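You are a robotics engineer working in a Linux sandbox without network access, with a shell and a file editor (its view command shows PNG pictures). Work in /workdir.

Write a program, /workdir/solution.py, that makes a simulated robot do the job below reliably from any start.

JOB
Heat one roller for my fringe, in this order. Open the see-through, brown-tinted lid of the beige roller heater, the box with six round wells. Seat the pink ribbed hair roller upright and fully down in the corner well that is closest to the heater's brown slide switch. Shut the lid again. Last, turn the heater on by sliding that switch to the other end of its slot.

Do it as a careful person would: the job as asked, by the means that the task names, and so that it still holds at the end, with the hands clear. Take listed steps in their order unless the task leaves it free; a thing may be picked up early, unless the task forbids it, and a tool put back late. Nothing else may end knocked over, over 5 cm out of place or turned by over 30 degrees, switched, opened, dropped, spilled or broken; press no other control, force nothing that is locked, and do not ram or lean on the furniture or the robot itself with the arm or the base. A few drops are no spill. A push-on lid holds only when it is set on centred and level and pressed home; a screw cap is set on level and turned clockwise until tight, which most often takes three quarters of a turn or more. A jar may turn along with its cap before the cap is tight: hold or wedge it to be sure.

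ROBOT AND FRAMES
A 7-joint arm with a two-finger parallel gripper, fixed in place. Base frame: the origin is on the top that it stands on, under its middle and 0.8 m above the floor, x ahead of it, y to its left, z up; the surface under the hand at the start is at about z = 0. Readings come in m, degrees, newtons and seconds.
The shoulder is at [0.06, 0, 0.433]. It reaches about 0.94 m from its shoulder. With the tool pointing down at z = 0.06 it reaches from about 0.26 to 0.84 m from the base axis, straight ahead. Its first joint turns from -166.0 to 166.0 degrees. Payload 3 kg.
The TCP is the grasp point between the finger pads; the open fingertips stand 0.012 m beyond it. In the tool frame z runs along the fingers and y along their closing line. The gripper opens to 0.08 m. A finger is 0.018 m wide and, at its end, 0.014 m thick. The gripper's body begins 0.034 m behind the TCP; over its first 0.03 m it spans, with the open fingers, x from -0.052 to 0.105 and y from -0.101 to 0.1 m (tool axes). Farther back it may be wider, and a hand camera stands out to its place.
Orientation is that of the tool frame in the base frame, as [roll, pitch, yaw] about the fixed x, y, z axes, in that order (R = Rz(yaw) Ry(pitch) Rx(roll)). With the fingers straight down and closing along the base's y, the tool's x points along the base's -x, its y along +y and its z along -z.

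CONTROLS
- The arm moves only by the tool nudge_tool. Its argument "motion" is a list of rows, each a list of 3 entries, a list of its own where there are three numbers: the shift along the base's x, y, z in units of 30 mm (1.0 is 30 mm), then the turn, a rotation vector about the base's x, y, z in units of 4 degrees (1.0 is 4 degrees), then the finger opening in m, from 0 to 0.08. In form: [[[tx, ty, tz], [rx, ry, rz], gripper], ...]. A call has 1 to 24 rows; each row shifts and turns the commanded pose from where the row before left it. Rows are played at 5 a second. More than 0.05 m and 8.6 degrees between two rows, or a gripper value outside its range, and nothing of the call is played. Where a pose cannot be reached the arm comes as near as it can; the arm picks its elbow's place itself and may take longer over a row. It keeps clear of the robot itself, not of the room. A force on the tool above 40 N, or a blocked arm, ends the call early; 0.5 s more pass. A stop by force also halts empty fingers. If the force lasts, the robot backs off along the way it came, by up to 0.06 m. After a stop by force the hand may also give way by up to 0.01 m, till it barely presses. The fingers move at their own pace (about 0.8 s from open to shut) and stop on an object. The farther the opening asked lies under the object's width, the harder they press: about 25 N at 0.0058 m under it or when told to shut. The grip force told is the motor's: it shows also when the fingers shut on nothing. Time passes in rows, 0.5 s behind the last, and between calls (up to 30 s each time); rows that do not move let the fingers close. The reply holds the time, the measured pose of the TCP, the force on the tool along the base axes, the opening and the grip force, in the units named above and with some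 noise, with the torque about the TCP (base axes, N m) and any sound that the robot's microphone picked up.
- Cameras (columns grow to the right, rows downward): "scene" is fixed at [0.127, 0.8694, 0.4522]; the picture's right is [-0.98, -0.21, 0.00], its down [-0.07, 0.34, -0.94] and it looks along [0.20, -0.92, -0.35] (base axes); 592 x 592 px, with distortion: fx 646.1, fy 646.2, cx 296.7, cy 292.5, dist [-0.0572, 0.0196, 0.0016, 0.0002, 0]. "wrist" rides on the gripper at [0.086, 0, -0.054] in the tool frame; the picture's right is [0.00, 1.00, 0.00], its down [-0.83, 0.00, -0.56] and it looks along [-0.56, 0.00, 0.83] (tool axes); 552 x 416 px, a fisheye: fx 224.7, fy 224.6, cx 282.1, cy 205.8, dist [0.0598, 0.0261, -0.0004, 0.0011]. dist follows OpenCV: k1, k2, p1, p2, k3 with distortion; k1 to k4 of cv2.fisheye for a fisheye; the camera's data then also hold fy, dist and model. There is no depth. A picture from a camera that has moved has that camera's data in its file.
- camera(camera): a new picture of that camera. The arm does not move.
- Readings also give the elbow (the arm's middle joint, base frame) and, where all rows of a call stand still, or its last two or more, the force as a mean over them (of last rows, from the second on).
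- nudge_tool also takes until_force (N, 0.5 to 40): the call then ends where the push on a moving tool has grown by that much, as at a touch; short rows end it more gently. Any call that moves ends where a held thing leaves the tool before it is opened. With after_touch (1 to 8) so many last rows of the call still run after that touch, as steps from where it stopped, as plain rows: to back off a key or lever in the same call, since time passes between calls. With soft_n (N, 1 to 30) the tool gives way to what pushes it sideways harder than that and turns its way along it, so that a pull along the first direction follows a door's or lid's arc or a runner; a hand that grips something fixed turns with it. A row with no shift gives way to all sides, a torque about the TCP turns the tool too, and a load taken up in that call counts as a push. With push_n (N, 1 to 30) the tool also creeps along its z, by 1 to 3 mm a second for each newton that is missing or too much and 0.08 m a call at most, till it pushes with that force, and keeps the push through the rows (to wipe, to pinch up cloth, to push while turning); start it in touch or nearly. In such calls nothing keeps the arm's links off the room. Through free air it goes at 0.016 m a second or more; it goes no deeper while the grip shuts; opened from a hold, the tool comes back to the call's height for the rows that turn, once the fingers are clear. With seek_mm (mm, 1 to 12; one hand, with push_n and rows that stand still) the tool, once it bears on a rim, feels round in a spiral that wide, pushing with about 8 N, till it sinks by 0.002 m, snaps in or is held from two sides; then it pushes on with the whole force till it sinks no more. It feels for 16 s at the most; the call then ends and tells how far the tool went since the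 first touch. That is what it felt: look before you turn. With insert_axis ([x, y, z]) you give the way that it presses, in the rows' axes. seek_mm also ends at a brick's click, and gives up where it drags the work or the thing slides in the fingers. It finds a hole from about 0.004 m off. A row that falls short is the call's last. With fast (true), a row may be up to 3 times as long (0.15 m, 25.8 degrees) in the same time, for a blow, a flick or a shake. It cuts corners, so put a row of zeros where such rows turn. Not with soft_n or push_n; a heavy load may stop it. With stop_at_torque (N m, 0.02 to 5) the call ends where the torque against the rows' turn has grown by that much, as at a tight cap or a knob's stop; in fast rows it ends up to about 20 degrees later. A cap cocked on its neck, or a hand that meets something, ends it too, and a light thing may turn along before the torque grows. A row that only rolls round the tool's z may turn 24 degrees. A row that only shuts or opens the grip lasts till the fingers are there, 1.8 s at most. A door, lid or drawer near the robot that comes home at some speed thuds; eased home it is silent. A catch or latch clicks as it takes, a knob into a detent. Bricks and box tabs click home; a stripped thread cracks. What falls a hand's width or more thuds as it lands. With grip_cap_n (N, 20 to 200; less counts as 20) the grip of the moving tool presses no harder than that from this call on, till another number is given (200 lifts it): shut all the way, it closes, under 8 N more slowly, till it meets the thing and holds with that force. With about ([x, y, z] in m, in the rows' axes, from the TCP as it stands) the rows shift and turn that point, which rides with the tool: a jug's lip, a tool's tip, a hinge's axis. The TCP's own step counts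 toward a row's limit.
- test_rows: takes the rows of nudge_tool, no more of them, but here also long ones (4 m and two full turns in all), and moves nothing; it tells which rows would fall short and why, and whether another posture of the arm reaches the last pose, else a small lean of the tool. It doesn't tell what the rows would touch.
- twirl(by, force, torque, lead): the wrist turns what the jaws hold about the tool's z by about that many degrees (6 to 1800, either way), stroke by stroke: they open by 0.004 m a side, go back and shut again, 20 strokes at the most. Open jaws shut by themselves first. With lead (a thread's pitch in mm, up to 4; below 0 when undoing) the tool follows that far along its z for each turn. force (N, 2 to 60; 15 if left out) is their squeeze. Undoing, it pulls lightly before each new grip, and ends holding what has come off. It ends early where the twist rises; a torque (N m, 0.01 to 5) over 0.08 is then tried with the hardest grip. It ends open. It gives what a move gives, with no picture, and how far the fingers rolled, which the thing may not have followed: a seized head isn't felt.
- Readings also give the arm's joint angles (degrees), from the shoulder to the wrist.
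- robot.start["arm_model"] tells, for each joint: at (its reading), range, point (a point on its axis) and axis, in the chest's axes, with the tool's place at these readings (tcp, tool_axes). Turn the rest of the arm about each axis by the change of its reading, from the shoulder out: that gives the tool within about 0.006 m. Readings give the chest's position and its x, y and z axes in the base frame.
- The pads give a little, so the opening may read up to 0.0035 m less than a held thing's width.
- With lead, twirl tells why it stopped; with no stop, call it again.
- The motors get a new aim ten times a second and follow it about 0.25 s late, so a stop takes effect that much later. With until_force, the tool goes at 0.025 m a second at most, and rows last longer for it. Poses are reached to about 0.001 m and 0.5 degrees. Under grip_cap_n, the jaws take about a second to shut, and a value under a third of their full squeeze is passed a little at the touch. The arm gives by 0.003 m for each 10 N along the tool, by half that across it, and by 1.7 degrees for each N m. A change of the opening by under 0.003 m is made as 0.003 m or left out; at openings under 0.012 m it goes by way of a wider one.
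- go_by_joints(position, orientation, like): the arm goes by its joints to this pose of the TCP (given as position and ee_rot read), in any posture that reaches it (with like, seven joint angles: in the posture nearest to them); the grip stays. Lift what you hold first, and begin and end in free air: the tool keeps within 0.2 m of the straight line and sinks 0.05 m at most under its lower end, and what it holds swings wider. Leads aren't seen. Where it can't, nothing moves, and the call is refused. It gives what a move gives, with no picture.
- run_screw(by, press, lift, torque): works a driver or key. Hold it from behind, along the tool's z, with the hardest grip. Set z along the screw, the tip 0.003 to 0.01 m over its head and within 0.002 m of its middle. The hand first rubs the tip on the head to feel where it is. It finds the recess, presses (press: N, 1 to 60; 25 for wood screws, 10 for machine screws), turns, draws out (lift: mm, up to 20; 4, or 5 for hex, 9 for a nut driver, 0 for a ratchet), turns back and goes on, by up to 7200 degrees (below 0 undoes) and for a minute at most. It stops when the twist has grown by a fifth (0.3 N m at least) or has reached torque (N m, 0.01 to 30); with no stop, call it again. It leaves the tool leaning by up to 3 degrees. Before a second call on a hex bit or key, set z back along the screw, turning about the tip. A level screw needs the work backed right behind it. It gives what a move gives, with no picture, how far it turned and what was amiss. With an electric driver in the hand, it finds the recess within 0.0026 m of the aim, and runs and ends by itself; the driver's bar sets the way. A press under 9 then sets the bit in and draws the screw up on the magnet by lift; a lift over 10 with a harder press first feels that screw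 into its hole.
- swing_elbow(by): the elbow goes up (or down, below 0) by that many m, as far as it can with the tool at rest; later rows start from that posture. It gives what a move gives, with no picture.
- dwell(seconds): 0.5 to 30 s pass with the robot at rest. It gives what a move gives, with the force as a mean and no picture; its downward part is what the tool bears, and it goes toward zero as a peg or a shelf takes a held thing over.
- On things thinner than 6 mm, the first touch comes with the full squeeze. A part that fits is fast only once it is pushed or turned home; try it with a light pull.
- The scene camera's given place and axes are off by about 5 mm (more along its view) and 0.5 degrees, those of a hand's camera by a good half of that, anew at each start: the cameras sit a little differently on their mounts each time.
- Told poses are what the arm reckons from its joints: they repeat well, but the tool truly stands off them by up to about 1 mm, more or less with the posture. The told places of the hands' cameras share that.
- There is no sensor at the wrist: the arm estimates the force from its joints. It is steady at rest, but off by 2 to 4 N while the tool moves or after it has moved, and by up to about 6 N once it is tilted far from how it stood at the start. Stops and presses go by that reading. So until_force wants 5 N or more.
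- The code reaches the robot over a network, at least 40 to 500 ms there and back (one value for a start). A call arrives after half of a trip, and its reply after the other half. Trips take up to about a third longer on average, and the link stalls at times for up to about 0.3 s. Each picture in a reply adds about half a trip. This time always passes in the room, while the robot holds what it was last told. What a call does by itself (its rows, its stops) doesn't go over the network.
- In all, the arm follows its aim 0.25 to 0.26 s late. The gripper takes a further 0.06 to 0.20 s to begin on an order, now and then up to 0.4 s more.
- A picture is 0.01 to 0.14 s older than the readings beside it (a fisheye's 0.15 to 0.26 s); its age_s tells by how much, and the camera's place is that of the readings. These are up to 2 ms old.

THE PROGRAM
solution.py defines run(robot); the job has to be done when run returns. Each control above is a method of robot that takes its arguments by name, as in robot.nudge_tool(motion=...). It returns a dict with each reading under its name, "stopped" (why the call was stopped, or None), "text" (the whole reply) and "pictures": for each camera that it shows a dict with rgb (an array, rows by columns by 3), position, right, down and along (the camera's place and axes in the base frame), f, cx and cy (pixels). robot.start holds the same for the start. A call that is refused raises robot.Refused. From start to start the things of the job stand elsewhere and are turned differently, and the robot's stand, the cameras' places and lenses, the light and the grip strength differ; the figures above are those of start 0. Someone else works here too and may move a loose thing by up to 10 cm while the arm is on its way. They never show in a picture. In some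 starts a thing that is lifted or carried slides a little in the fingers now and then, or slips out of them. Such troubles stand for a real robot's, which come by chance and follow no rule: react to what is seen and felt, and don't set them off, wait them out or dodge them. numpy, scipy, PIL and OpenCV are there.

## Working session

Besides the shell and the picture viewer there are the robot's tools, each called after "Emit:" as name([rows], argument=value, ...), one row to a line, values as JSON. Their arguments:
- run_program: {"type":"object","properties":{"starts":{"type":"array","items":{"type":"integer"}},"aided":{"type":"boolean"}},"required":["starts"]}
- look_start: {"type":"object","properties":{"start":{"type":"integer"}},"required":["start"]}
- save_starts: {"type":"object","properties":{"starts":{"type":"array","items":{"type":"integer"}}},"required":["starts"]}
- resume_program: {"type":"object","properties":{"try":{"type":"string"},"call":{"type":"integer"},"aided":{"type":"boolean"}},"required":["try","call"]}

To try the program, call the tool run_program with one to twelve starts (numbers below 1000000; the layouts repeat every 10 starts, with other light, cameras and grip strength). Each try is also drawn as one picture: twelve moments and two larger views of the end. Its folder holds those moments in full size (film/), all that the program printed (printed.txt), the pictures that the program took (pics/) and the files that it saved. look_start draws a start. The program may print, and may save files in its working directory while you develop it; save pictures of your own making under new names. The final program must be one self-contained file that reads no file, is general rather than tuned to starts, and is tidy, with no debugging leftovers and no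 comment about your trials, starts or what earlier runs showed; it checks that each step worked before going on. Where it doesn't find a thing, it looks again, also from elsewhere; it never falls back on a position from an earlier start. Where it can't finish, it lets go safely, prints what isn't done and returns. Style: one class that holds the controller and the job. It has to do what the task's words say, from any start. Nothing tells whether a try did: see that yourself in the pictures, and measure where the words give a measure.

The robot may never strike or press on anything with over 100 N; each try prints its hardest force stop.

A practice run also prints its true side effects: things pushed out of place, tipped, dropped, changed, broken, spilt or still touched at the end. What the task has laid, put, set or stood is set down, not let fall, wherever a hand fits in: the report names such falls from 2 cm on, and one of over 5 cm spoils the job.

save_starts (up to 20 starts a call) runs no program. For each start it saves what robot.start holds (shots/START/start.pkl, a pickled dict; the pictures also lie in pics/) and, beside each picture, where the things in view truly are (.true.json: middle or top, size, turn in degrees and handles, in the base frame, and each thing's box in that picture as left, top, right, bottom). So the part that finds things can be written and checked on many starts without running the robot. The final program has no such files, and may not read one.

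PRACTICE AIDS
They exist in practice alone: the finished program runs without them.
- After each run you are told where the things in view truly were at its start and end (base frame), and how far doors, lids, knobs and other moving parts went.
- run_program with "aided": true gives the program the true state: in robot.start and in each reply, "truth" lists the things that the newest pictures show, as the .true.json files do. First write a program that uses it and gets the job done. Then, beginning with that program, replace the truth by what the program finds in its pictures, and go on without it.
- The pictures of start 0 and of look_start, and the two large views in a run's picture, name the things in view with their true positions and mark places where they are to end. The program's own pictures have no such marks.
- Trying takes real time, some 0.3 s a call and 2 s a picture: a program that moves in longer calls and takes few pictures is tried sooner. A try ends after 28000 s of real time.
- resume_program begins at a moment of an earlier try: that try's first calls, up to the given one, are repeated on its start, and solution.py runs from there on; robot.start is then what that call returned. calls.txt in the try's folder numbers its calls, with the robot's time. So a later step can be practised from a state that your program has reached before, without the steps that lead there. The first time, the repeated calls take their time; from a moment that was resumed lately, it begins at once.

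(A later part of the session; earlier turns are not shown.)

Emit:
run_program(starts=[2013,2024,2035,2046,2057,2068,2079,2080,2091,2102,2113,2127], aided=false)

```text
start 2013: the program ran to its end; ended at 254 s after 146 calls; force stops 0; side effects: none; picture: runs/018_start2013/film.png
truly, at the start (base frame, m): roller heater lid middle [0.39, 0.218, 0.097], turned to -0.0 degrees (shut 0.0, open 100.0); pink hair roller middle [0.327, 0.448, 0.035], turned 110.0 degrees; front right roller well top [0.325, 0.196, 0.03], turned -135.0 degrees; roller heater switch middle [0.291, 0.241, 0.062], slid to 0.0 (shut 0.0, open 0.018); toothbrush head middle [0.473, 0.454, 0.193], turned -135.0 degrees; toothbrush button middle [0.463, 0.463, 0.104], slid to -0.0 (shut 0.0, open 0.002); lid middle [0.389, 0.495, 0.048], turned -125.0 degrees; electric toothbrush middle [0.474, 0.453, 0.084], turned -135.0 degrees; body butter jar middle [0.389, 0.495, 0.025], turned -125.0 degrees
truly, at the end (base frame, m): roller heater lid middle [0.389, 0.217, 0.097], turned to -0.0 degrees (shut 0.0, open 100.0); pink hair roller middle [0.324, 0.195, 0.065], turned -117.0 degrees; front right roller well top [0.324, 0.195, 0.03], turned -135.0 degrees; roller heater switch middle [0.277, 0.228, 0.062], slid to 0.018 (shut 0.0, open 0.018); hot roller heater middle [0.376, 0.231, 0.028], turned -135.0 degrees; toothbrush head middle [0.473, 0.454, 0.193], turned -135.0 degrees; hand mirror middle [0.171, 0.253, 0.006], turned -93.0 degrees; toothbrush button middle [0.463, 0.463, 0.104], slid to -0.0 (shut 0.0, open 0.002); hot roller heater cord middle [0.385, 0.074, 0.031]; electric toothbrush middle [0.474, 0.453, 0.084], turned -135.0 degrees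; lid middle [0.389, 0.495, 0.048], turned -125.0 degrees; hot roller heater plug middle [0.51, 0.055, 0.24], turned -135.0 degrees; toothbrush charger plug middle [0.544, 0.089, 0.24], turned -135.0 degrees; body butter jar middle [0.389, 0.495, 0.025], turned -125.0 degrees; small spray bottle trigger middle [0.292, -0.054, 0.18], turned to -0.0 degrees (shut 0.0, open 20.0); toothbrush charger cord middle [0.63, 0.304, 0.025]
truly, parts that move: roller heater lid turns from 0 (shut) to 100 (open) degrees: -0 at the start, -0 to 100 on the way, -0 at the end; roller heater switch slides from 0 (shut) to 18 (open) mm: 0 at the start, 0 to 18 on the way, 18 at the end; toothbrush button slides from 0 (shut) to 2 (open) mm: -0 at the start, -0 to -0 on the way, -0 at the end; small spray bottle trigger turns from 0 (shut) to 20 (open) degrees: -0 at the start, -0 to -0 on the way, -0 at the end; jewelry cleaner lid turns from 0 (shut) to 104 (open) degrees: -0 at the start, -0 to -0 on the way, -0 at the end; cleaner start key slides from 0 (shut) to 2 (open) mm: -0 at the start, -0 to -0 on the way, -0 at the end
Done: the roller is in its well, the lid is shut and the heater is on.

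start 2024: the program ran to its end; ended at 211 s after 152 calls; force stops 0; side effects: none; picture: runs/018_start2024/film.png
truly, at the start (base frame, m): roller heater lid middle [0.425, 0.254, 0.097], turned to -0.0 degrees (shut 0.0, open 100.0); pink hair roller middle [0.366, 0.595, 0.035], turned -99.0 degrees; roller heater switch middle [0.326, 0.277, 0.062], slid to 0.0 (shut 0.0, open 0.018); toothbrush head middle [0.508, 0.489, 0.193], turned -135.0 degrees; toothbrush charger plug middle [0.58, 0.125, 0.24], turned -135.0 degrees; hot roller heater plug middle [0.546, 0.091, 0.24], turned -135.0 degrees; toothbrush button middle [0.498, 0.499, 0.104], slid to -0.0 (shut 0.0, open 0.002); electric toothbrush middle [0.509, 0.488, 0.084], turned -135.0 degrees; hot roller heater middle [0.412, 0.267, 0.028], turned -135.0 degrees; lid middle [0.424, 0.53, 0.048], turned -125.0 degrees; body butter jar middle [0.424, 0.53, 0.025], turned -125.0 degrees; hot roller heater cord middle [0.421, 0.11, 0.031]; toothbrush charger cord middle [0.665, 0.34, 0.025]; small spray bottle trigger middle [0.328, -0.018, 0.18], turned to -0.0 degrees (shut 0.0, open 20.0); toothbrush charger middle [0.65, 0.424, 0.017], turned -135.0 degrees; hand mirror middle [0.206, 0.288, 0.006], turned -93.0 degrees
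truly, at the end (base frame, m): roller heater lid middle [0.425, 0.253, 0.097], turned to -0.0 degrees (shut 0.0, open 100.0); pink hair roller middle [0.36, 0.231, 0.065], turned -98.0 degrees; front right roller well top [0.359, 0.23, 0.03], turned -135.0 degrees; roller heater switch middle [0.312, 0.263, 0.062], slid to 0.018 (shut 0.0, open 0.018); hot roller heater middle [0.411, 0.266, 0.028], turned -135.0 degrees; toothbrush head middle [0.508, 0.489, 0.193], turned -135.0 degrees; hand mirror middle [0.206, 0.288, 0.006], turned -93.0 degrees; toothbrush button middle [0.498, 0.499, 0.104], slid to -0.0 (shut 0.0, open 0.002); hot roller heater cord middle [0.421, 0.11, 0.031]; electric toothbrush middle [0.509, 0.488, 0.084], turned -135.0 degrees; lid middle [0.424, 0.53, 0.048], turned -125.0 degrees; hot roller heater plug middle [0.546, 0.091, 0.24], turned -135.0 degrees; toothbrush charger plug middle [0.58, 0.125, 0.24], turned -135.0 degrees; body butter jar middle [0.424, 0.53, 0.025], turned -125.0 degrees; small spray bottle trigger middle [0.328, -0.018, 0.18], turned to -0.0 degrees (shut 0.0, open 20.0); toothbrush charger cord middle [0.665, 0.34, 0.025]
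truly, parts that move: roller heater lid turns from 0 (shut) to 100 (open) degrees: -0 at the start, -0 to 100 on the way, -0 at the end; roller heater switch slides from 0 (shut) to 18 (open) mm: 0 at the start, 0 to 18 on the way, 18 at the end; toothbrush button slides from 0 (shut) to 2 (open) mm: -0 at the start, -0 to -0 on the way, -0 at the end; small spray bottle trigger turns from 0 (shut) to 20 (open) degrees: -0 at the start, -0 to -0 on the way, -0 at the end; cleaner start key slides from 0 (shut) to 2 (open) mm: -0 at the start, -0 to -0 on the way, -0 at the end; jewelry cleaner lid turns from 0 (shut) to 104 (open) degrees: -0 at the start, -0 to -0 on the way, -0 at the end; top right drawer slides from 0 (shut) to 410 (open) mm: 0 at the start, 0 to 0 on the way, 0 at the end
Done: the roller is in its well, the lid is shut and the heater is on.

start 2035: the program ran to its end; ended at 263 s after 186 calls; force stops 0; side effects: none; picture: runs/018_start2035/film.png
truly, at the start (base frame, m): roller heater lid middle [0.39, 0.218, 0.097], turned to -0.0 degrees (shut 0.0, open 100.0); pink hair roller middle [0.34, 0.569, 0.035], turned 61.0 degrees; front right roller well top [0.325, 0.196, 0.03], turned -135.0 degrees; roller heater switch middle [0.291, 0.241, 0.062], slid to 0.0 (shut 0.0, open 0.018); toothbrush head middle [0.473, 0.454, 0.193], turned -135.0 degrees; toothbrush button middle [0.463, 0.463, 0.104], slid to -0.0 (shut 0.0, open 0.002); lid middle [0.389, 0.495, 0.048], turned -125.0 degrees; electric toothbrush middle [0.474, 0.453, 0.084], turned -135.0 degrees; body butter jar middle [0.389, 0.495, 0.025], turned -125.0 degrees
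truly, at the end (base frame, m): roller heater lid middle [0.476, 0.131, 0.122], turned to 100.0 degrees (shut 0.0, open 100.0); pink hair roller middle [0.325, 0.194, 0.065], turned -61.0 degrees; front right roller well top [0.324, 0.195, 0.03], turned -135.0 degrees; roller heater switch middle [0.29, 0.24, 0.062], slid to 0.0 (shut 0.0, open 0.018); hot roller heater middle [0.376, 0.231, 0.028], turned -135.0 degrees; hot roller heater cord middle [0.386, 0.074, 0.031]; hand mirror middle [0.171, 0.253, 0.006], turned -93.0 degrees; hot roller heater plug middle [0.51, 0.056, 0.24], turned -135.0 degrees; small spray bottle trigger middle [0.292, -0.053, 0.18], turned to -0.0 degrees (shut 0.0, open 20.0); toothbrush charger plug middle [0.544, 0.089, 0.24], turned -135.0 degrees; small spray bottle middle [0.279, -0.081, 0.112], turned -115.0 degrees; toothbrush button middle [0.463, 0.463, 0.104], slid to -0.0 (shut 0.0, open 0.002); electric toothbrush middle [0.474, 0.453, 0.084], turned -135.0 degrees; toothbrush head middle [0.473, 0.454, 0.193], turned -135.0 degrees; lid middle [0.389, 0.495, 0.048], turned -125.0 degrees; body butter jar middle [0.389, 0.495, 0.025], turned -125.0 degrees
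truly, parts that move: roller heater lid turns from 0 (shut) to 100 (open) degrees: -0 at the start, -0 to 100 on the way, 100 at the end; roller heater switch slides from 0 (shut) to 18 (open) mm: 0 at the start, 0 to 0 on the way, 0 at the end; toothbrush button slides from 0 (shut) to 2 (open) mm: -0 at the start, -0 to -0 on the way, -0 at the end; small spray bottle trigger turns from 0 (shut) to 20 (open) degrees: -0 at the start, -0 to -0 on the way, -0 at the end; cleaner start key slides from 0 (shut) to 2 (open) mm: -0 at the start, -0 to -0 on the way, -0 at the end; jewelry cleaner lid turns from 0 (shut) to 104 (open) degrees: -0 at the start, -0 to -0 on the way, -0 at the end
Trouble: the arm does not reach a pose that it needs.
The hand could not be drawn clear: the arm does not reach a pose that it needs.
Trouble: the arm does not reach a pose that it needs.
The hand could not be drawn clear: the arm does not reach a pose that it needs.
Trouble: the arm does not reach a pose that it needs.
The hand could not be drawn clear: the arm does not reach a pose that it needs.
Not done: seat the roller, shut the lid, switch the heater on, check the lid and withdraw.

start 2046: the program ran to its end; ended at 235 s after 146 calls; force stops 0; side effects: none; picture: runs/018_start2046/film.png
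truly, at the start (base frame, m): roller heater lid middle [0.425, 0.183, 0.097], turned to -0.0 degrees (shut 0.0, open 100.0); pink hair roller middle [0.312, 0.357, 0.035], turned -108.0 degrees; front right roller well top [0.36, 0.161, 0.03], turned -135.0 degrees; roller heater switch middle [0.326, 0.206, 0.062], slid to 0.0 (shut 0.0, open 0.018); hot roller heater plug middle [0.546, 0.02, 0.24], turned -135.0 degrees; toothbrush charger plug middle [0.58, 0.054, 0.24], turned -135.0 degrees; small spray bottle trigger middle [0.328, -0.089, 0.18], turned to -0.0 degrees (shut 0.0, open 20.0); hot roller heater cord middle [0.421, 0.039, 0.031]; toothbrush head middle [0.508, 0.418, 0.193], turned -135.0 degrees; hot roller heater middle [0.412, 0.196, 0.028], turned -135.0 degrees; small spray bottle middle [0.315, -0.117, 0.112], turned -115.0 degrees; toothbrush button middle [0.498, 0.428, 0.104], slid to -0.0 (shut 0.0, open 0.002); toothbrush charger cord middle [0.665, 0.269, 0.025]; electric toothbrush middle [0.509, 0.417, 0.084], turned -135.0 degrees
truly, at the end (base frame, m): roller heater lid middle [0.425, 0.182, 0.097], turned to -0.0 degrees (shut 0.0, open 100.0); pink hair roller middle [0.359, 0.159, 0.065], turned -108.0 degrees; front right roller well top [0.359, 0.16, 0.03], turned -135.0 degrees; roller heater switch middle [0.312, 0.192, 0.062], slid to 0.018 (shut 0.0, open 0.018); hot roller heater middle [0.411, 0.196, 0.028], turned -135.0 degrees; toothbrush head middle [0.508, 0.418, 0.193], turned -135.0 degrees; hand mirror middle [0.206, 0.218, 0.006], turned -93.0 degrees; toothbrush button middle [0.498, 0.428, 0.104], slid to -0.0 (shut 0.0, open 0.002); hot roller heater cord middle [0.421, 0.039, 0.031]; electric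 toothbrush middle [0.509, 0.417, 0.084], turned -135.0 degrees; lid middle [0.424, 0.46, 0.048], turned -125.0 degrees; hot roller heater plug middle [0.546, 0.02, 0.24], turned -135.0 degrees; toothbrush charger plug middle [0.58, 0.054, 0.24], turned -135.0 degrees; body butter jar middle [0.424, 0.46, 0.025], turned -125.0 degrees; small spray bottle trigger middle [0.328, -0.089, 0.18], turned to -0.0 degrees (shut 0.0, open 20.0); toothbrush charger cord middle [0.665, 0.269, 0.025]
truly, parts that move: roller heater lid turns from 0 (shut) to 100 (open) degrees: -0 at the start, -0 to 100 on the way, -0 at the end; roller heater switch slides from 0 (shut) to 18 (open) mm: 0 at the start, 0 to 18 on the way, 18 at the end; small spray bottle trigger turns from 0 (shut) to 20 (open) degrees: -0 at the start, -0 to -0 on the way, -0 at the end; toothbrush button slides from 0 (shut) to 2 (open) mm: -0 at the start, -0 to -0 on the way, -0 at the end; cleaner start key slides from 0 (shut) to 2 (open) mm: -0 at the start, -0 to -0 on the way, -0 at the end; jewelry cleaner lid turns from 0 (shut) to 104 (open) degrees: -0 at the start, -0 to -0 on the way, -0 at the end
Done: the roller is in its well, the lid is shut and the heater is on.

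start 2057: the program ran to its end; ended at 259 s after 159 calls; force stops 0; side effects: none; picture: runs/018_start2057/film.png
truly, at the start (base frame, m): roller heater lid middle [0.39, 0.218, 0.097], turned to -0.0 degrees (shut 0.0, open 100.0); pink hair roller middle [0.336, 0.559, 0.035], turned 37.0 degrees; roller heater switch middle [0.291, 0.241, 0.062], slid to 0.0 (shut 0.0, open 0.018); toothbrush head middle [0.473, 0.454, 0.193], turned -135.0 degrees; toothbrush button middle [0.463, 0.463, 0.104], slid to -0.0 (shut 0.0, open 0.002); lid middle [0.389, 0.495, 0.048], turned -125.0 degrees; electric toothbrush middle [0.474, 0.453, 0.084], turned -135.0 degrees; hot roller heater middle [0.376, 0.232, 0.028], turned -135.0 degrees; body butter jar middle [0.389, 0.495, 0.025], turned -125.0 degrees; toothbrush charger plug middle [0.544, 0.089, 0.24], turned -135.0 degrees; hot roller heater plug middle [0.51, 0.056, 0.24], turned -135.0 degrees; hand mirror middle [0.171, 0.253, 0.006], turned -93.0 degrees
truly, at the end (base frame, m): roller heater lid middle [0.389, 0.218, 0.097], turned to -0.0 degrees (shut 0.0, open 100.0); pink hair roller middle [0.325, 0.195, 0.065], turned 54.0 degrees; front right roller well top [0.324, 0.195, 0.03], turned -134.0 degrees; roller heater switch middle [0.277, 0.227, 0.062], slid to 0.018 (shut 0.0, open 0.018); hot roller heater middle [0.376, 0.231, 0.028], turned -134.0 degrees; toothbrush head middle [0.473, 0.454, 0.193], turned -135.0 degrees; hand mirror middle [0.171, 0.253, 0.006], turned -93.0 degrees; toothbrush button middle [0.463, 0.463, 0.104], slid to -0.0 (shut 0.0, open 0.002); hot roller heater cord middle [0.386, 0.074, 0.031]; electric toothbrush middle [0.474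, 0.453, 0.084], turned -135.0 degrees; lid middle [0.389, 0.495, 0.048], turned -125.0 degrees; toothbrush charger plug middle [0.544, 0.089, 0.24], turned -135.0 degrees; body butter jar middle [0.389, 0.495, 0.025], turned -125.0 degrees; small spray bottle trigger middle [0.292, -0.053, 0.18], turned to -0.0 degrees (shut 0.0, open 20.0); toothbrush charger cord middle [0.629, 0.304, 0.025]; small spray bottle middle [0.279, -0.081, 0.112], turned -115.0 degrees
truly, parts that move: roller heater lid turns from 0 (shut) to 100 (open) degrees: -0 at the start, -0 to 100 on the way, -0 at the end; roller heater switch slides from 0 (shut) to 18 (open) mm: 0 at the start, 0 to 18 on the way, 18 at the end; toothbrush button slides from 0 (shut) to 2 (open) mm: -0 at the start, -0 to -0 on the way, -0 at the end; small spray bottle trigger turns from 0 (shut) to 20 (open) degrees: -0 at the start, -0 to -0 on the way, -0 at the end; jewelry cleaner lid turns from 0 (shut) to 104 (open) degrees: -0 at the start, -0 to -0 on the way, -0 at the end; cleaner start key slides from 0 (shut) to 2 (open) mm: -0 at the start, -0 to -0 on the way, -0 at the end
Done: the roller is in its well, the lid is shut and the heater is on.

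start 2068: the program ran to its end; ended at 264 s after 150 calls; force stops 0; side effects: none; picture: runs/018_start2068/film.png
truly, at the start (base frame, m): roller heater lid middle [0.425, 0.183, 0.097], turned to -0.0 degrees (shut 0.0, open 100.0); pink hair roller middle [0.334, 0.342, 0.035], turned -50.0 degrees; front right roller well top [0.36, 0.161, 0.03], turned -135.0 degrees; roller heater switch middle [0.326, 0.206, 0.062], slid to 0.0 (shut 0.0, open 0.018); hot roller heater plug middle [0.546, 0.02, 0.24], turned -135.0 degrees; toothbrush charger plug middle [0.58, 0.054, 0.24], turned -135.0 degrees; small spray bottle trigger middle [0.328, -0.089, 0.18], turned to -0.0 degrees (shut 0.0, open 20.0); hot roller heater cord middle [0.421, 0.039, 0.031]; small spray bottle middle [0.315, -0.117, 0.112], turned -115.0 degrees; hot roller heater middle [0.412, 0.196, 0.028], turned -135.0 degrees; toothbrush head middle [0.508, 0.418, 0.193], turned -135.0 degrees
truly, at the end (base frame, m): roller heater lid middle [0.424, 0.182, 0.097], turned to -0.0 degrees (shut 0.0, open 100.0); pink hair roller middle [0.359, 0.159, 0.065], turned -34.0 degrees; roller heater switch middle [0.312, 0.192, 0.062], slid to 0.018 (shut 0.0, open 0.018); hot roller heater middle [0.411, 0.196, 0.028], turned -135.0 degrees; toothbrush head middle [0.508, 0.418, 0.193], turned -135.0 degrees; hand mirror middle [0.206, 0.218, 0.006], turned -93.0 degrees; toothbrush button middle [0.498, 0.428, 0.104], slid to -0.0 (shut 0.0, open 0.002); hot roller heater cord middle [0.421, 0.039, 0.031]; electric toothbrush middle [0.509, 0.417, 0.084], turned -135.0 degrees; lid middle [0.424, 0.46, 0.048], turned -125.0 degrees; hot roller heater plug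 middle [0.546, 0.02, 0.24], turned -135.0 degrees; toothbrush charger plug middle [0.58, 0.054, 0.24], turned -135.0 degrees; body butter jar middle [0.424, 0.46, 0.025], turned -125.0 degrees; toothbrush charger cord middle [0.665, 0.269, 0.025]; small spray bottle middle [0.315, -0.117, 0.112], turned -115.0 degrees; toothbrush charger middle [0.65, 0.354, 0.017], turned -135.0 degrees
truly, parts that move: roller heater lid turns from 0 (shut) to 100 (open) degrees: -0 at the start, -0 to 100 on the way, -0 at the end; roller heater switch slides from 0 (shut) to 18 (open) mm: 0 at the start, 0 to 18 on the way, 18 at the end; small spray bottle trigger turns from 0 (shut) to 20 (open) degrees: -0 at the start, -0 to -0 on the way, -0 at the end; toothbrush button slides from 0 (shut) to 2 (open) mm: -0 at the start, -0 to -0 on the way, -0 at the end; cleaner start key slides from 0 (shut) to 2 (open) mm: -0 at the start, -0 to -0 on the way, -0 at the end; jewelry cleaner lid turns from 0 (shut) to 104 (open) degrees: -0 at the start, -0 to -0 on the way, -0 at the end
Done: the roller is in its well, the lid is shut and the heater is on.

start 2079: the program ran to its end; ended at 233 s after 151 calls; force stops 0; side effects: none; picture: runs/018_start2079/film.png
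truly, at the start (base frame, m): roller heater lid middle [0.425, 0.183, 0.097], turned to -0.0 degrees (shut 0.0, open 100.0); pink hair roller middle [0.297, 0.396, 0.035], turned 74.0 degrees; front right roller well top [0.36, 0.161, 0.03], turned -135.0 degrees; roller heater switch middle [0.326, 0.206, 0.062], slid to 0.0 (shut 0.0, open 0.018); small spray bottle trigger middle [0.328, -0.089, 0.18], turned to -0.0 degrees (shut 0.0, open 20.0); hot roller heater plug middle [0.546, 0.02, 0.24], turned -135.0 degrees; toothbrush charger plug middle [0.58, 0.054, 0.24], turned -135.0 degrees; small spray bottle middle [0.315, -0.117, 0.112], turned -115.0 degrees; hot roller heater cord middle [0.421, 0.039, 0.031]
truly, at the end (base frame, m): roller heater lid middle [0.425, 0.182, 0.097], turned to -0.0 degrees (shut 0.0, open 100.0); pink hair roller middle [0.36, 0.159, 0.065], turned 44.0 degrees; front right roller well top [0.36, 0.159, 0.03], turned -135.0 degrees; roller heater switch middle [0.313, 0.191, 0.062], slid to 0.018 (shut 0.0, open 0.018); hot roller heater middle [0.411, 0.195, 0.028], turned -135.0 degrees; toothbrush head middle [0.508, 0.418, 0.193], turned -135.0 degrees; hand mirror middle [0.206, 0.218, 0.006], turned -93.0 degrees; toothbrush button middle [0.498, 0.428, 0.104], slid to -0.0 (shut 0.0, open 0.002); hot roller heater cord middle [0.421, 0.039, 0.031]; electric toothbrush middle [0.509, 0.417, 0.084], turned -135.0 degrees; lid middle [0.424, 0.46, 0.048], turned -125.0 degrees; body butter jar middle [0.424, 0.46, 0.025], turned -125.0 degrees; small spray bottle trigger middle [0.328, -0.089, 0.18], turned to -0.0 degrees (shut 0.0, open 20.0); toothbrush charger cord middle [0.665, 0.269, 0.025]; small spray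 bottle middle [0.315, -0.117, 0.112], turned -115.0 degrees; toothbrush charger middle [0.651, 0.354, 0.017], turned -135.0 degrees
truly, parts that move: roller heater lid turns from 0 (shut) to 100 (open) degrees: -0 at the start, -0 to 100 on the way, -0 at the end; roller heater switch slides from 0 (shut) to 18 (open) mm: 0 at the start, 0 to 18 on the way, 18 at the end; small spray bottle trigger turns from 0 (shut) to 20 (open) degrees: -0 at the start, -0 to -0 on the way, -0 at the end; toothbrush button slides from 0 (shut) to 2 (open) mm: -0 at the start, -0 to -0 on the way, -0 at the end; cleaner start key slides from 0 (shut) to 2 (open) mm: -0 at the start, -0 to -0 on the way, -0 at the end; jewelry cleaner lid turns from 0 (shut) to 104 (open) degrees: -0 at the start, -0 to -0 on the way, -0 at the end
Done: the roller is in its well, the lid is shut and the heater is on.

start 2080: the program ran to its end; ended at 202 s after 141 calls; force stops 0; side effects: none; picture: runs/018_start2080/film.png
truly, at the start (base frame, m): roller heater lid middle [0.425, 0.183, 0.097], turned to -0.0 degrees (shut 0.0, open 100.0); pink hair roller middle [0.341, 0.398, 0.035], turned -92.0 degrees; front right roller well top [0.36, 0.161, 0.03], turned -135.0 degrees; roller heater switch middle [0.326, 0.206, 0.062], slid to 0.0 (shut 0.0, open 0.018); toothbrush head middle [0.508, 0.418, 0.193], turned -135.0 degrees; lid middle [0.424, 0.46, 0.048], turned -125.0 degrees; body butter jar middle [0.424, 0.46, 0.025], turned -125.0 degrees; toothbrush button middle [0.498, 0.428, 0.104], slid to -0.0 (shut 0.0, open 0.002); electric toothbrush middle [0.509, 0.417, 0.084], turned -135.0 degrees
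truly, at the end (base frame, m): roller heater lid middle [0.424, 0.182, 0.097], turned to -0.0 degrees (shut 0.0, open 100.0); pink hair roller middle [0.359, 0.159, 0.065], turned -121.0 degrees; front right roller well top [0.359, 0.159, 0.03], turned -135.0 degrees; roller heater switch middle [0.312, 0.191, 0.062], slid to 0.018 (shut 0.0, open 0.018); hot roller heater middle [0.411, 0.195, 0.028], turned -135.0 degrees; toothbrush head middle [0.508, 0.418, 0.193], turned -135.0 degrees; hand mirror middle [0.206, 0.218, 0.006], turned -93.0 degrees; toothbrush button middle [0.498, 0.428, 0.104], slid to -0.0 (shut 0.0, open 0.002); hot roller heater cord middle [0.421, 0.039, 0.031]; electric toothbrush middle [0.509, 0.417, 0.084], turned -135.0 degrees; hot roller heater plug middle [0.546, 0.02, 0.24], turned -135.0 degrees; lid middle [0.424, 0.46, 0.048], turned -125.0 degrees; toothbrush charger plug middle [0.58, 0.054, 0.24], turned -135.0 degrees; body butter jar middle [0.424, 0.46, 0.025], turned -125.0 degrees; small spray bottle trigger middle [0.328, -0.089, 0.18], turned to -0.0 degrees (shut 0.0, open 20.0); toothbrush charger cord middle [0.665, 0.269, 0.025]
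truly, parts that move: roller heater lid turns from 0 (shut) to 100 (open) degrees: -0 at the start, -0 to 100 on the way, -0 at the end; roller heater switch slides from 0 (shut) to 18 (open) mm: 0 at the start, 0 to 18 on the way, 18 at the end; toothbrush button slides from 0 (shut) to 2 (open) mm: -0 at the start, -0 to -0 on the way, -0 at the end; small spray bottle trigger turns from 0 (shut) to 20 (open) degrees: -0 at the start, -0 to -0 on the way, -0 at the end; cleaner start key slides from 0 (shut) to 2 (open) mm: -0 at the start, -0 to -0 on the way, -0 at the end; jewelry cleaner lid turns from 0 (shut) to 104 (open) degrees: -0 at the start, -0 to -0 on the way, -0 at the end
Done: the roller is in its well, the lid is shut and the heater is on.

start 2091: the program ran to its end; ended at 213 s after 149 calls; force stops 0; side effects: none; picture: runs/018_start2091/film.png
truly, at the start (base frame, m): roller heater lid middle [0.425, 0.183, 0.097], turned to -0.0 degrees (shut 0.0, open 100.0); pink hair roller middle [0.373, 0.367, 0.035], turned 137.0 degrees; front right roller well top [0.36, 0.161, 0.03], turned -135.0 degrees; roller heater switch middle [0.326, 0.206, 0.062], slid to 0.0 (shut 0.0, open 0.018); hot roller heater plug middle [0.546, 0.02, 0.24], turned -135.0 degrees; toothbrush charger plug middle [0.58, 0.054, 0.24], turned -135.0 degrees; small spray bottle trigger middle [0.328, -0.089, 0.18], turned to -0.0 degrees (shut 0.0, open 20.0); small spray bottle middle [0.315, -0.117, 0.112], turned -115.0 degrees; hot roller heater cord middle [0.421, 0.039, 0.031]; hot roller heater middle [0.412, 0.196, 0.028], turned -135.0 degrees; hand mirror middle [0.206, 0.218, 0.006], turned -93.0 degrees
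truly, at the end (base frame, m): roller heater lid middle [0.425, 0.182, 0.097], turned to -0.0 degrees (shut 0.0, open 100.0); pink hair roller middle [0.36, 0.159, 0.065], turned 168.0 degrees; roller heater switch middle [0.313, 0.192, 0.062], slid to 0.018 (shut 0.0, open 0.018); hot roller heater middle [0.412, 0.195, 0.028], turned -135.0 degrees; toothbrush head middle [0.508, 0.418, 0.193], turned -135.0 degrees; hand mirror middle [0.206, 0.218, 0.006], turned -93.0 degrees; toothbrush button middle [0.498, 0.428, 0.104], slid to -0.0 (shut 0.0, open 0.002); hot roller heater cord middle [0.421, 0.039, 0.031]; electric toothbrush middle [0.509, 0.417, 0.084], turned -135.0 degrees; hot roller heater plug middle [0.546, 0.02, 0.24], turned -135.0 degrees; lid middle [0.424, 0.46, 0.048], turned -125.0 degrees; toothbrush charger plug middle [0.58, 0.054, 0.24], turned -135.0 degrees; body butter jar middle [0.424, 0.46, 0.025], turned -125.0 degrees; small spray bottle trigger middle [0.328, -0.089, 0.18], turned to -0.0 degrees (shut 0.0, open 20.0); toothbrush charger cord middle [0.665, 0.269, 0.025]; small spray bottle middle [0.315, -0.117, 0.112], turned -115.0 degrees
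truly, parts that move: roller heater lid turns from 0 (shut) to 100 (open) degrees: -0 at the start, -0 to 100 on the way, -0 at the end; roller heater switch slides from 0 (shut) to 18 (open) mm: 0 at the start, 0 to 18 on the way, 18 at the end; small spray bottle trigger turns from 0 (shut) to 20 (open) degrees: -0 at the start, -0 to -0 on the way, -0 at the end; toothbrush button slides from 0 (shut) to 2 (open) mm: -0 at the start, -0 to -0 on the way, -0 at the end; cleaner start key slides from 0 (shut) to 2 (open) mm: -0 at the start, -0 to -0 on the way, -0 at the end; jewelry cleaner lid turns from 0 (shut) to 104 (open) degrees: -0 at the start, -0 to -0 on the way, -0 at the end
Done: the roller is in its well, the lid is shut and the heater is on.

start 2102: the program ran to its end; ended at 249 s after 144 calls; force stops 0; side effects: none; picture: runs/018_start2102/film.png
truly, at the start (base frame, m): roller heater lid middle [0.39, 0.218, 0.097], turned to -0.0 degrees (shut 0.0, open 100.0); pink hair roller middle [0.295, 0.383, 0.035], turned -82.0 degrees; front right roller well top [0.325, 0.196, 0.03], turned -135.0 degrees; roller heater switch middle [0.291, 0.241, 0.062], slid to 0.0 (shut 0.0, open 0.018); toothbrush head middle [0.473, 0.454, 0.193], turned -135.0 degrees
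truly, at the end (base frame, m): roller heater lid middle [0.39, 0.217, 0.097], turned to -0.0 degrees (shut 0.0, open 100.0); pink hair roller middle [0.324, 0.195, 0.065], turned -112.0 degrees; front right roller well top [0.324, 0.194, 0.03], turned -135.0 degrees; roller heater switch middle [0.278, 0.227, 0.062], slid to 0.018 (shut 0.0, open 0.018); hot roller heater middle [0.376, 0.23, 0.028], turned -135.0 degrees; toothbrush head middle [0.473, 0.454, 0.193], turned -135.0 degrees; hand mirror middle [0.171, 0.253, 0.006], turned -93.0 degrees; toothbrush button middle [0.463, 0.463, 0.104], slid to -0.0 (shut 0.0, open 0.002); hot roller heater cord middle [0.386, 0.074, 0.031]; electric toothbrush middle [0.474, 0.453, 0.084], turned -135.0 degrees; hot roller heater plug middle [0.51, 0.055, 0.24], turned -135.0 degrees; lid middle [0.389, 0.495, 0.048], turned -125.0 degrees; body butter jar middle [0.389, 0.495, 0.025], turned -125.0 degrees; small spray bottle trigger middle [0.292, -0.054, 0.18], turned to -0.0 degrees (shut 0.0, open 20.0); toothbrush charger cord middle [0.63, 0.304, 0.025]; small spray bottle middle [0.279, -0.081, 0.112], turned -115.0 degrees
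truly, parts that move: roller heater lid turns from 0 (shut) to 100 (open) degrees: -0 at the start, -0 to 100 on the way, -0 at the end; roller heater switch slides from 0 (shut) to 18 (open) mm: 0 at the start, 0 to 18 on the way, 18 at the end; small spray bottle trigger turns from 0 (shut) to 20 (open) degrees: -0 at the start, -0 to -0 on the way, -0 at the end; toothbrush button slides from 0 (shut) to 2 (open) mm: -0 at the start, -0 to -0 on the way, -0 at the end; jewelry cleaner lid turns from 0 (shut) to 104 (open) degrees: -0 at the start, -0 to -0 on the way, -0 at the end; cleaner start key slides from 0 (shut) to 2 (open) mm: -0 at the start, -0 to -0 on the way, -0 at the end
Done: the roller is in its well, the lid is shut and the heater is on.

start 2113: the program ran to its end; ended at 245 s after 149 calls; force stops 0; side effects: none; picture: runs/018_start2113/film.png
truly, at the start (base frame, m): roller heater lid middle [0.39, 0.218, 0.097], turned to -0.0 degrees (shut 0.0, open 100.0); pink hair roller middle [0.327, 0.448, 0.035], turned 111.0 degrees; roller heater switch middle [0.291, 0.241, 0.062], slid to 0.0 (shut 0.0, open 0.018); hot roller heater plug middle [0.51, 0.056, 0.24], turned -135.0 degrees; toothbrush charger plug middle [0.544, 0.089, 0.24], turned -135.0 degrees; small spray bottle trigger middle [0.292, -0.053, 0.18], turned to -0.0 degrees (shut 0.0, open 20.0); hot roller heater cord middle [0.386, 0.074, 0.031]; toothbrush head middle [0.473, 0.454, 0.193], turned -135.0 degrees; small spray bottle middle [0.279, -0.081, 0.112], turned -115.0 degrees; hot roller heater middle [0.376, 0.232, 0.028], turned -135.0 degrees
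truly, at the end (base frame, m): roller heater lid middle [0.389, 0.218, 0.097], turned to -0.0 degrees (shut 0.0, open 100.0); pink hair roller middle [0.324, 0.196, 0.065], turned -116.0 degrees; front right roller well top [0.324, 0.195, 0.03], turned -135.0 degrees; roller heater switch middle [0.277, 0.228, 0.062], slid to 0.018 (shut 0.0, open 0.018); hot roller heater middle [0.376, 0.231, 0.028], turned -135.0 degrees; toothbrush head middle [0.473, 0.454, 0.193], turned -135.0 degrees; hand mirror middle [0.171, 0.253, 0.006], turned -93.0 degrees; toothbrush button middle [0.463, 0.463, 0.104], slid to -0.0 (shut 0.0, open 0.002); hot roller heater cord middle [0.385, 0.074, 0.031]; electric toothbrush middle [0.474, 0.453, 0.084], turned -135.0 degrees; lid middle [0.389, 0.495, 0.048], turned -125.0 degrees; hot roller heater plug middle [0.51, 0.056, 0.24], turned -135.0 degrees; toothbrush charger plug middle [0.544, 0.089, 0.24], turned -135.0 degrees; body butter jar middle [0.389, 0.495, 0.025], turned -125.0 degrees; small spray bottle trigger middle [0.292, -0.053, 0.18], turned to -0.0 degrees (shut 0.0, open 20.0); toothbrush charger cord middle [0.629, 0.304, 0.025]
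truly, parts that move: roller heater lid turns from 0 (shut) to 100 (open) degrees: -0 at the start, -0 to 100 on the way, -0 at the end; roller heater switch slides from 0 (shut) to 18 (open) mm: 0 at the start, 0 to 18 on the way, 18 at the end; small spray bottle trigger turns from 0 (shut) to 20 (open) degrees: -0 at the start, -0 to -0 on the way, -0 at the end; toothbrush button slides from 0 (shut) to 2 (open) mm: -0 at the start, -0 to -0 on the way, -0 at the end; jewelry cleaner lid turns from 0 (shut) to 104 (open) degrees: -0 at the start, -0 to -0 on the way, -0 at the end; cleaner start key slides from 0 (shut) to 2 (open) mm: -0 at the start, -0 to -0 on the way, -0 at the end
Done: the roller is in its well, the lid is shut and the heater is on.

start 2127: the program ran to its end; ended at 215 s after 159 calls; force stops 0; side effects: none; picture: runs/018_start2127/film.png
truly, at the start (base frame, m): roller heater lid middle [0.39, 0.218, 0.097], turned to -0.0 degrees (shut 0.0, open 100.0); pink hair roller middle [0.336, 0.559, 0.035], turned 37.0 degrees; roller heater switch middle [0.291, 0.241, 0.062], slid to 0.0 (shut 0.0, open 0.018); hot roller heater plug middle [0.51, 0.056, 0.24], turned -135.0 degrees; toothbrush charger plug middle [0.544, 0.089, 0.24], turned -135.0 degrees; toothbrush head middle [0.473, 0.454, 0.193], turned -135.0 degrees; small spray bottle trigger middle [0.292, -0.053, 0.18], turned to -0.0 degrees (shut 0.0, open 20.0); hot roller heater middle [0.376, 0.232, 0.028], turned -135.0 degrees; toothbrush button middle [0.463, 0.463, 0.104], slid to -0.0 (shut 0.0, open 0.002); hot roller heater cord middle [0.386, 0.074, 0.031]; hand mirror middle [0.171, 0.253, 0.006], turned -93.0 degrees; electric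 toothbrush middle [0.474, 0.453, 0.084], turned -135.0 degrees; lid middle [0.389, 0.495, 0.048], turned -125.0 degrees
truly, at the end (base frame, m): roller heater lid middle [0.389, 0.218, 0.097], turned to -0.0 degrees (shut 0.0, open 100.0); pink hair roller middle [0.325, 0.195, 0.065], turned 54.0 degrees; front right roller well top [0.324, 0.195, 0.03], turned -134.0 degrees; roller heater switch middle [0.277, 0.227, 0.062], slid to 0.018 (shut 0.0, open 0.018); hot roller heater middle [0.376, 0.231, 0.028], turned -134.0 degrees; toothbrush head middle [0.473, 0.454, 0.193], turned -135.0 degrees; hand mirror middle [0.171, 0.253, 0.006], turned -93.0 degrees; toothbrush button middle [0.463, 0.463, 0.104], slid to -0.0 (shut 0.0, open 0.002); hot roller heater cord middle [0.386, 0.074, 0.031]; electric toothbrush middle [0.474, 0.453, 0.084], turned -135.0 degrees; lid middle [0.389, 0.495, 0.048], turned -125.0 degrees; hot roller heater plug middle [0.51, 0.056, 0.24], turned -135.0 degrees; toothbrush charger plug middle [0.544, 0.089, 0.24], turned -135.0 degrees; body butter jar middle [0.389, 0.495, 0.025], turned -125.0 degrees; toothbrush charger cord middle [0.629, 0.304, 0.025]; small spray bottle middle [0.279, -0.081, 0.112], turned -115.0 degrees
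truly, parts that move: roller heater lid turns from 0 (shut) to 100 (open) degrees: -0 at the start, -0 to 100 on the way, -0 at the end; roller heater switch slides from 0 (shut) to 18 (open) mm: 0 at the start, 0 to 18 on the way, 18 at the end; small spray bottle trigger turns from 0 (shut) to 20 (open) degrees: -0 at the start, -0 to -0 on the way, -0 at the end; toothbrush button slides from 0 (shut) to 2 (open) mm: -0 at the start, -0 to -0 on the way, -0 at the end; cleaner start key slides from 0 (shut) to 2 (open) mm: -0 at the start, -0 to -0 on the way, -0 at the end; jewelry cleaner lid turns from 0 (shut) to 104 (open) degrees: -0 at the start, -0 to -0 on the way, -0 at the end; top right drawer slides from 0 (shut) to 410 (open) mm: 0 at the start, 0 to 0 on the way, 0 at the end; wide counter drawer slides from 0 (shut) to 410 (open) mm: 0 at the start, 0 to 0 on the way, 0 at the end
Done: the roller is in its well, the lid is shut and the heater is on.
```

```bash
cd /workdir; grep -n -E "^  #|choose_grip|LOW|REFUSED|limber|can_follow" runs/018_start2035/trace.txt | sed -n '48,150p' | cut -c1-200 | sed 's/  */ /g'
```

```text
64:limber [0.1s] True
65: #61 90s [-0.2741 -0.2569 0.2749] F [ 0. -0. -0.] w 0.0798 0 q [ 73 35 -14 93 10 54 63] 
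66:limber [0.1s] True
67: #64 94s [-0.1138 -0.2654 0.2748] F [-1. -0. 0.] w 0.0798 0 q [ 81 12 -14 129 5 39 71] 
68:limber [0.0s] True
69: #67 97s [-0.2139 -0.3463 0.2752] F [ 0. -0. 0.] w 0.0798 0 q [ 81 31 -12 99 8 51 73] 
74:limber [0.2s] True
75:can_follow [0.0s] True
76:choose_grip [0.2s] (np.float64(-1.4210854715202004e-14), 0, 0.060399999999999995, np.float64(0.0))
77: #71 103s [-0.215 -0.2651 0.0978] F [-1. 0. 1.] w 0.0609 0 q [ 78 47 -14 104 19 31 96] 
79: #74 106s [-0.2149 -0.267 0.0997] F [-0. -0. -0.] w 0.0609 0 q [ 78 46 -14 104 19 32 97] 
80: #75 107s [-0.2138 -0.2665 0.0996] F [0. 0. 0.] w 0.0609 0 q [ 78 46 -14 104 19 32 96] 
81: #76 110s [-0.2132 -0.267 0.0445] F [-0. -1. 1.] w 0.0609 0 q [ 76 54 -12 100 20 28 96] {'until_force': 7} 
82: #77 111s [-0.2151 -0.266 0.0444] F [ 0. -1. 0.] w 0.0609 0 q [ 76 54 -12 100 20 28 96] 
83: #78 112s [-0.2135 -0.267 0.0445] F [-0. -0. 1.] w 0.0609 0 q [ 76 54 -11 100 20 28 96] 
84: #79 113s [-0.2137 -0.2668 0.0446] F [-0. -0. 1.] w 0.0318 26 q [ 76 54 -12 100 20 28 96] {'grip_cap_n': 40} 
85: #80 115s [-0.2139 -0.2664 0.0599] F [-0. -0. -1.] w 0.0318 26 q [ 76 52 -12 101 20 29 96] 
90: #83 118s [-0.2141 -0.2666 0.1324] F [ 0. 1. -0.] w 0.0 20 q [ 78 42 -14 106 18 34 97] {'stopped in row 4': 'the held thing left the tool; the commanded pose is now the measured one'} sto
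91: #84 119s [-0.2142 -0.2666 0.1499] F [ 1. -0. 0.] w 0.0 20 q [ 79 40 -15 106 17 36 98] 
92: #85 120s [-0.2142 -0.2666 0.1498] F [1. 0. 0.] w 0.0 20 q [ 79 40 -15 106 17 36 98] 
93:limber [0.2s] True
94: #86 122s [-0.2135 -0.2663 0.2741] F [ 0. -0. 0.] w 0.0801 0 q [ 82 27 -19 108 11 48 102] 
95:limber [0.1s] True
96: #87 124s [-0.215 -0.1764 0.2756] F [-0. -1. 0.] w 0.0801 0 q [ 69 22 -14 113 8 45 58] 
97:limber [0.1s] True
98: #90 127s [-0.274 -0.2581 0.2748] F [ 1. -0. 1.] w 0.0801 0 q [ 73 35 -13 93 9 54 63] 
99:limber [0.0s] True
100: #93 130s [-0.1145 -0.2668 0.2744] F [ 0. -0. -0.] w 0.0801 0 q [ 80 12 -13 129 4 40 71] 
101:limber [0.0s] True
102: #96 133s [-0.2145 -0.3465 0.2747] F [1. 0. 0.] w 0.0801 0 q [ 81 31 -12 100 7 50 73] 
107:limber [0.2s] False
108:limber [0.3s] True
109:can_follow [0.0s] True
110:choose_grip [0.6s] (np.float64(118.79920371217932), 0, 0.060399999999999995, np.float64(0.0))
111: #100 142s [-0.2612 -0.2899 0.0736] F [0. 0. 1.] w 0.06 0 q [63 56 2 89 -2 36 -8] 
113: #103 144s [-0.2599 -0.2888 0.0755] F [-0. 0. 0.] w 0.06 0 q [63 55 2 89 -2 36 -8] 
114: #104 148s [-0.2599 -0.2879 0.0203] F [ 1. 0. -0.] w 0.06 0 q [63 63 2 84 -2 33 -8] {'until_force': 7} 
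115: #105 149s [-0.2606 -0.2895 0.0204] F [1. 0. 0.] w 0.06 0 q [63 63 2 84 -3 33 -8] 
116: #106 149s [-0.2597 -0.2879 0.0205] F [ 1. -0. 0.] w 0.06 0 q [63 63 2 84 -3 33 -8] 
117: #107 151s [-0.2596 -0.2879 0.0203] F [1. 0. 0.] w 0.0312 25 q [63 63 2 84 -3 33 -8] {'grip_cap_n': 40} 
118: #108 153s [-0.2598 -0.2882 0.0363] F [ 1. 0. -1.] w 0.0312 26 q [63 60 2 86 -3 34 -8] 
120: #109 157s [-0.2595 -0.2881 0.2751] F [ 1. -1. -0.] w 0.0312 26 q [62 33 3 94 -2 52 -8] 
121:limber [0.1s] True
122: #110 160s [-0.0295 -0.2109 0.2742] F [ 0. -0. 0.] w 0.0312 26 q [ 60 -2 5 148 0 34 -9] 
123:limber [0.1s] True
124: #111 164s [-0.0299 -0.2112 0.2739] F [0. 0. 1.] w 0.0312 26 q [ 56 -2 10 148 -1 34 81] 
125:limber [0.0s] True
126: #112 167s [-0.0295 -0.2105 0.0299] F [2. 1. 1.] w 0.0312 26 q [ 65 40 -1 139 -8 1 87] 
127: #113 169s [-0.0293 -0.2105 0.0209] F [1. 0. 1.] w 0.0312 26 q [ 66 42 -2 138 -8 0 87] {'until_force': 7} {'stopped in row 7': "the force on the tool changed by as much as was asked; the
128: #114 171s [-0.0295 -0.2104 0.0205] F [ 1. -0. 0.] w 0.0312 26 q [ 66 42 -2 138 -8 -1 87] {'until_force': 7} {'stopped in row 2': "the force on the tool changed by as much as was asked; 
129: #115 172s [-0.0295 -0.2104 0.0205] F [ 1. -0. 0.] w 0.0483 0 q [ 66 42 -2 138 -8 -1 87] {'grip_cap_n': 25} 
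130: #116 174s [-0.0291 -0.21 0.0652] F [1. 1. 0.] w 0.0483 0 q [ 65 34 -1 142 -7 4 86] 
132:limber [0.1s] True
133: #117 176s [-0.0286 -0.2101 0.2755] F [-0. 0. 0.] w 0.0801 0 q [ 62 -3 4 148 -2 34 82] 
134:limber [0.1s] True
135: #118 177s [-0.0299 -0.1198 0.2746] F [ 0. -0. 0.] w 0.0801 0 q [ 56 -6 -3 152 -1 34 60] 
136:limber [0.0s] True
137: #121 180s [-0.1311 -0.2107 0.2751] F [1. 1. 0.] w 0.0801 0 q [ 59 11 2 129 -1 40 69] 
138:limber [0.0s] True
139: #124 184s [ 0.0358 -0.22 0.2752] F [-0. -0. 1.] w 0.0801 0 q [ 63 -12 7 158 2 33 75] 
140:limber [0.0s] True
141: #127 187s [-0.0299 -0.2901 0.2751] F [1. 0. 1.] w 0.0801 0 q [ 63 2 11 142 -1 36 81] 
146:limber [0.1s] True
147:can_follow [0.0s] True
148:choose_grip [0.1s] (np.float64(29.87777186493156), 45, 0.060399999999999995, np.float64(0.009438254657614378))
149: #131 194s [-0.0412 -0.1928 0.0683] F [ 2. -0. -0.] w 0.06 0 q [ 51 40 -1 124 54 54 18] 
151: #134 197s [-0.0408 -0.1932 0.0701] F [ 1. -0. -1.] w 0.06 0 q [ 51 40 -1 124 54 54 18] 
152: #135 200s [-0.0404 -0.1932 0.0197] F [ 1. 0. -0.] w 0.06 0 q [ 50 48 1 120 56 51 15] {'until_force': 7} {'stopped in row 14': "the force on the tool changed by as much as was asked; th
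153: #136 202s [-0.041 -0.1937 0.0179] F [ 2. -0. 1.] w 0.06 0 q [ 50 48 1 119 56 50 15] {'until_force': 7} {'stopped in row 2': "the force on the tool changed by as much as was asked; the
154: #137 203s [-0.0408 -0.194 0.018 ] F [ 0. -2. 3.] w 0.06 0 q [ 50 48 1 119 56 51 15] {'until_force': 7} {'stopped in row 1': "the force on the tool changed by as much as was asked; the
155: #138 204s [-0.0408 -0.1937 0.0182] F [ 0. -3. 3.] w 0.06 0 q [ 50 48 1 120 56 50 15] 
156: #139 205s [-0.0405 -0.194 0.0178] F [ 2. -3. 5.] w 0.06 0 q [ 50 48 1 119 55 51 16] 
157: #140 206s [-0.0401 -0.1937 0.0171] F [ 1. -3. 8.] w 0.0318 26 q [ 50 48 1 119 55 51 16] {'grip_cap_n': 40} 
158: #141 207s [-0.0405 -0.1918 0.0314] F [ 1. -0. -2.] w 0.0318 27 q [ 49 46 1 121 55 52 15] 
163: #144 211s [-0.0395 -0.192 0.0854] F [ 1. -1. -2.] w 0.0318 26 q [ 50 38 0 126 53 54 18] 
164: #145 212s [-0.0391 -0.1924 0.085 ] F [ 2. 0. -1.] w 0.0318 26 q [ 66 39 -16 125 62 62 13] {'like': array([ 69., 40., -19., 124., 64., 64., 13.])} 
165: #146 214s [-0.0392 -0.1918 0.0853] F [ 2. 1. -1.] w 0.0318 26 q [ 77 42 -27 124 68 68 11] {'like': array([ 79., 43., -29., 124., 69., 70., 11.])} 
166:limber [0.2s] True
167: #147 216s [-0.0139 -0.1599 0.1417] F [-1. -0. 1.] w 0.0318 26 q [111 26 -42 148 53 21 35] 
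168:limber [0.1s] True
169: #148 218s [-0.0133 -0.1604 0.1407] F [0. 0. 0.] w 0.0318 27 q [116 28 -46 147 59 23 62] 
170:limber [0.1s] True
171: #149 220s [-0.0137 -0.1613 0.1398] F [-1. 1. 0.] w 0.0318 26 q [131 40 -54 143 8 31 116] {'out of reach, approached as far as the arm can': "row 6 (row 6: the arm would meet the robot'
172:limber [0.1s] True
173: #150 222s [ 0.0243 -0.0858 0.1394] F [-2. 1. -1.] w 0.0318 27 q [132 41 -58 154 1 24 118] {'out of reach, approached as far as the arm can': "row 5 (row 5: the arm would meet the robot'
174:limber [0.0s] True
175:LOWMARGIN 1
176: #151 223s [ 0.0309 -0.0734 0.1401] F [-3. 2. -1.] w 0.0318 26 q [133 42 -59 155 1 22 118] {'out of reach, approached as far as the arm can': "row 2 (row 2: the arm would meet the robot'
177:limber [0.0s] True
178:LOWMARGIN 1
179: #152 225s [ 0.0624 -0.0137 0.1402] F [-2. 2. -0.] w 0.0318 26 q [132 46 -60 162 0 16 118] 
184:limber [0.0s] True
185:LOWMARGIN 0
186: #155 228s [ 0.061 -0.0135 0.1201] F [-1. 2. 1.] w 0.0318 26 q [130 51 -54 160 9 14 114] 
187: #156 229s [ 0.0623 -0.0135 0.1211] F [-1. 2. 0.] w 0.0318 26 q [130 51 -54 160 10 14 113] 
188: #157 230s [ 0.061 -0.0141 0.1207] F [-1. 2. -0.] w 0.0318 26 q [131 52 -54 160 14 14 110] 
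193: #160 234s [ 0.0609 -0.0133 0.1125] F [-1. 2. 0.] w 0.0318 26 q [130 53 -52 159 18 13 108] 
194: #161 235s [ 0.0623 -0.0135 0.1123] F [-1. 2. 0.] w 0.0318 26 q [130 54 -51 159 18 14 108] 
195: #162 235s [ 0.0613 -0.0136 0.1133] F [-1. 2. -0.] w 0.0318 26 q [131 54 -51 159 20 14 106] 
196: #163 236s [ 0.0615 -0.0138 0.1119] F [-2. 2. -0.] w 0.0318 26 q [130 54 -51 159 20 13 106] 
197: #164 237s [ 0.0612 -0.0138 0.113 ] F [-2. 2. -0.] w 0.0318 26 q [131 54 -51 159 20 14 106] 
198: #165 241s [ 0.0609 -0.0135 0.0826] F [-2. 2. 0.] w 0.0318 26 q [128 60 -45 155 30 12 101] {'until_force': 7} {'stopped in row 17': "the force on the tool changed by as much as was asked;
199: #166 243s [ 0.0611 -0.0133 0.0826] F [-2. 2. 0.] w 0.0318 26 q [129 60 -45 155 34 13 99] {'until_force': 7} {'stopped in row 2': "the force on the tool changed by as much as was asked; 
```

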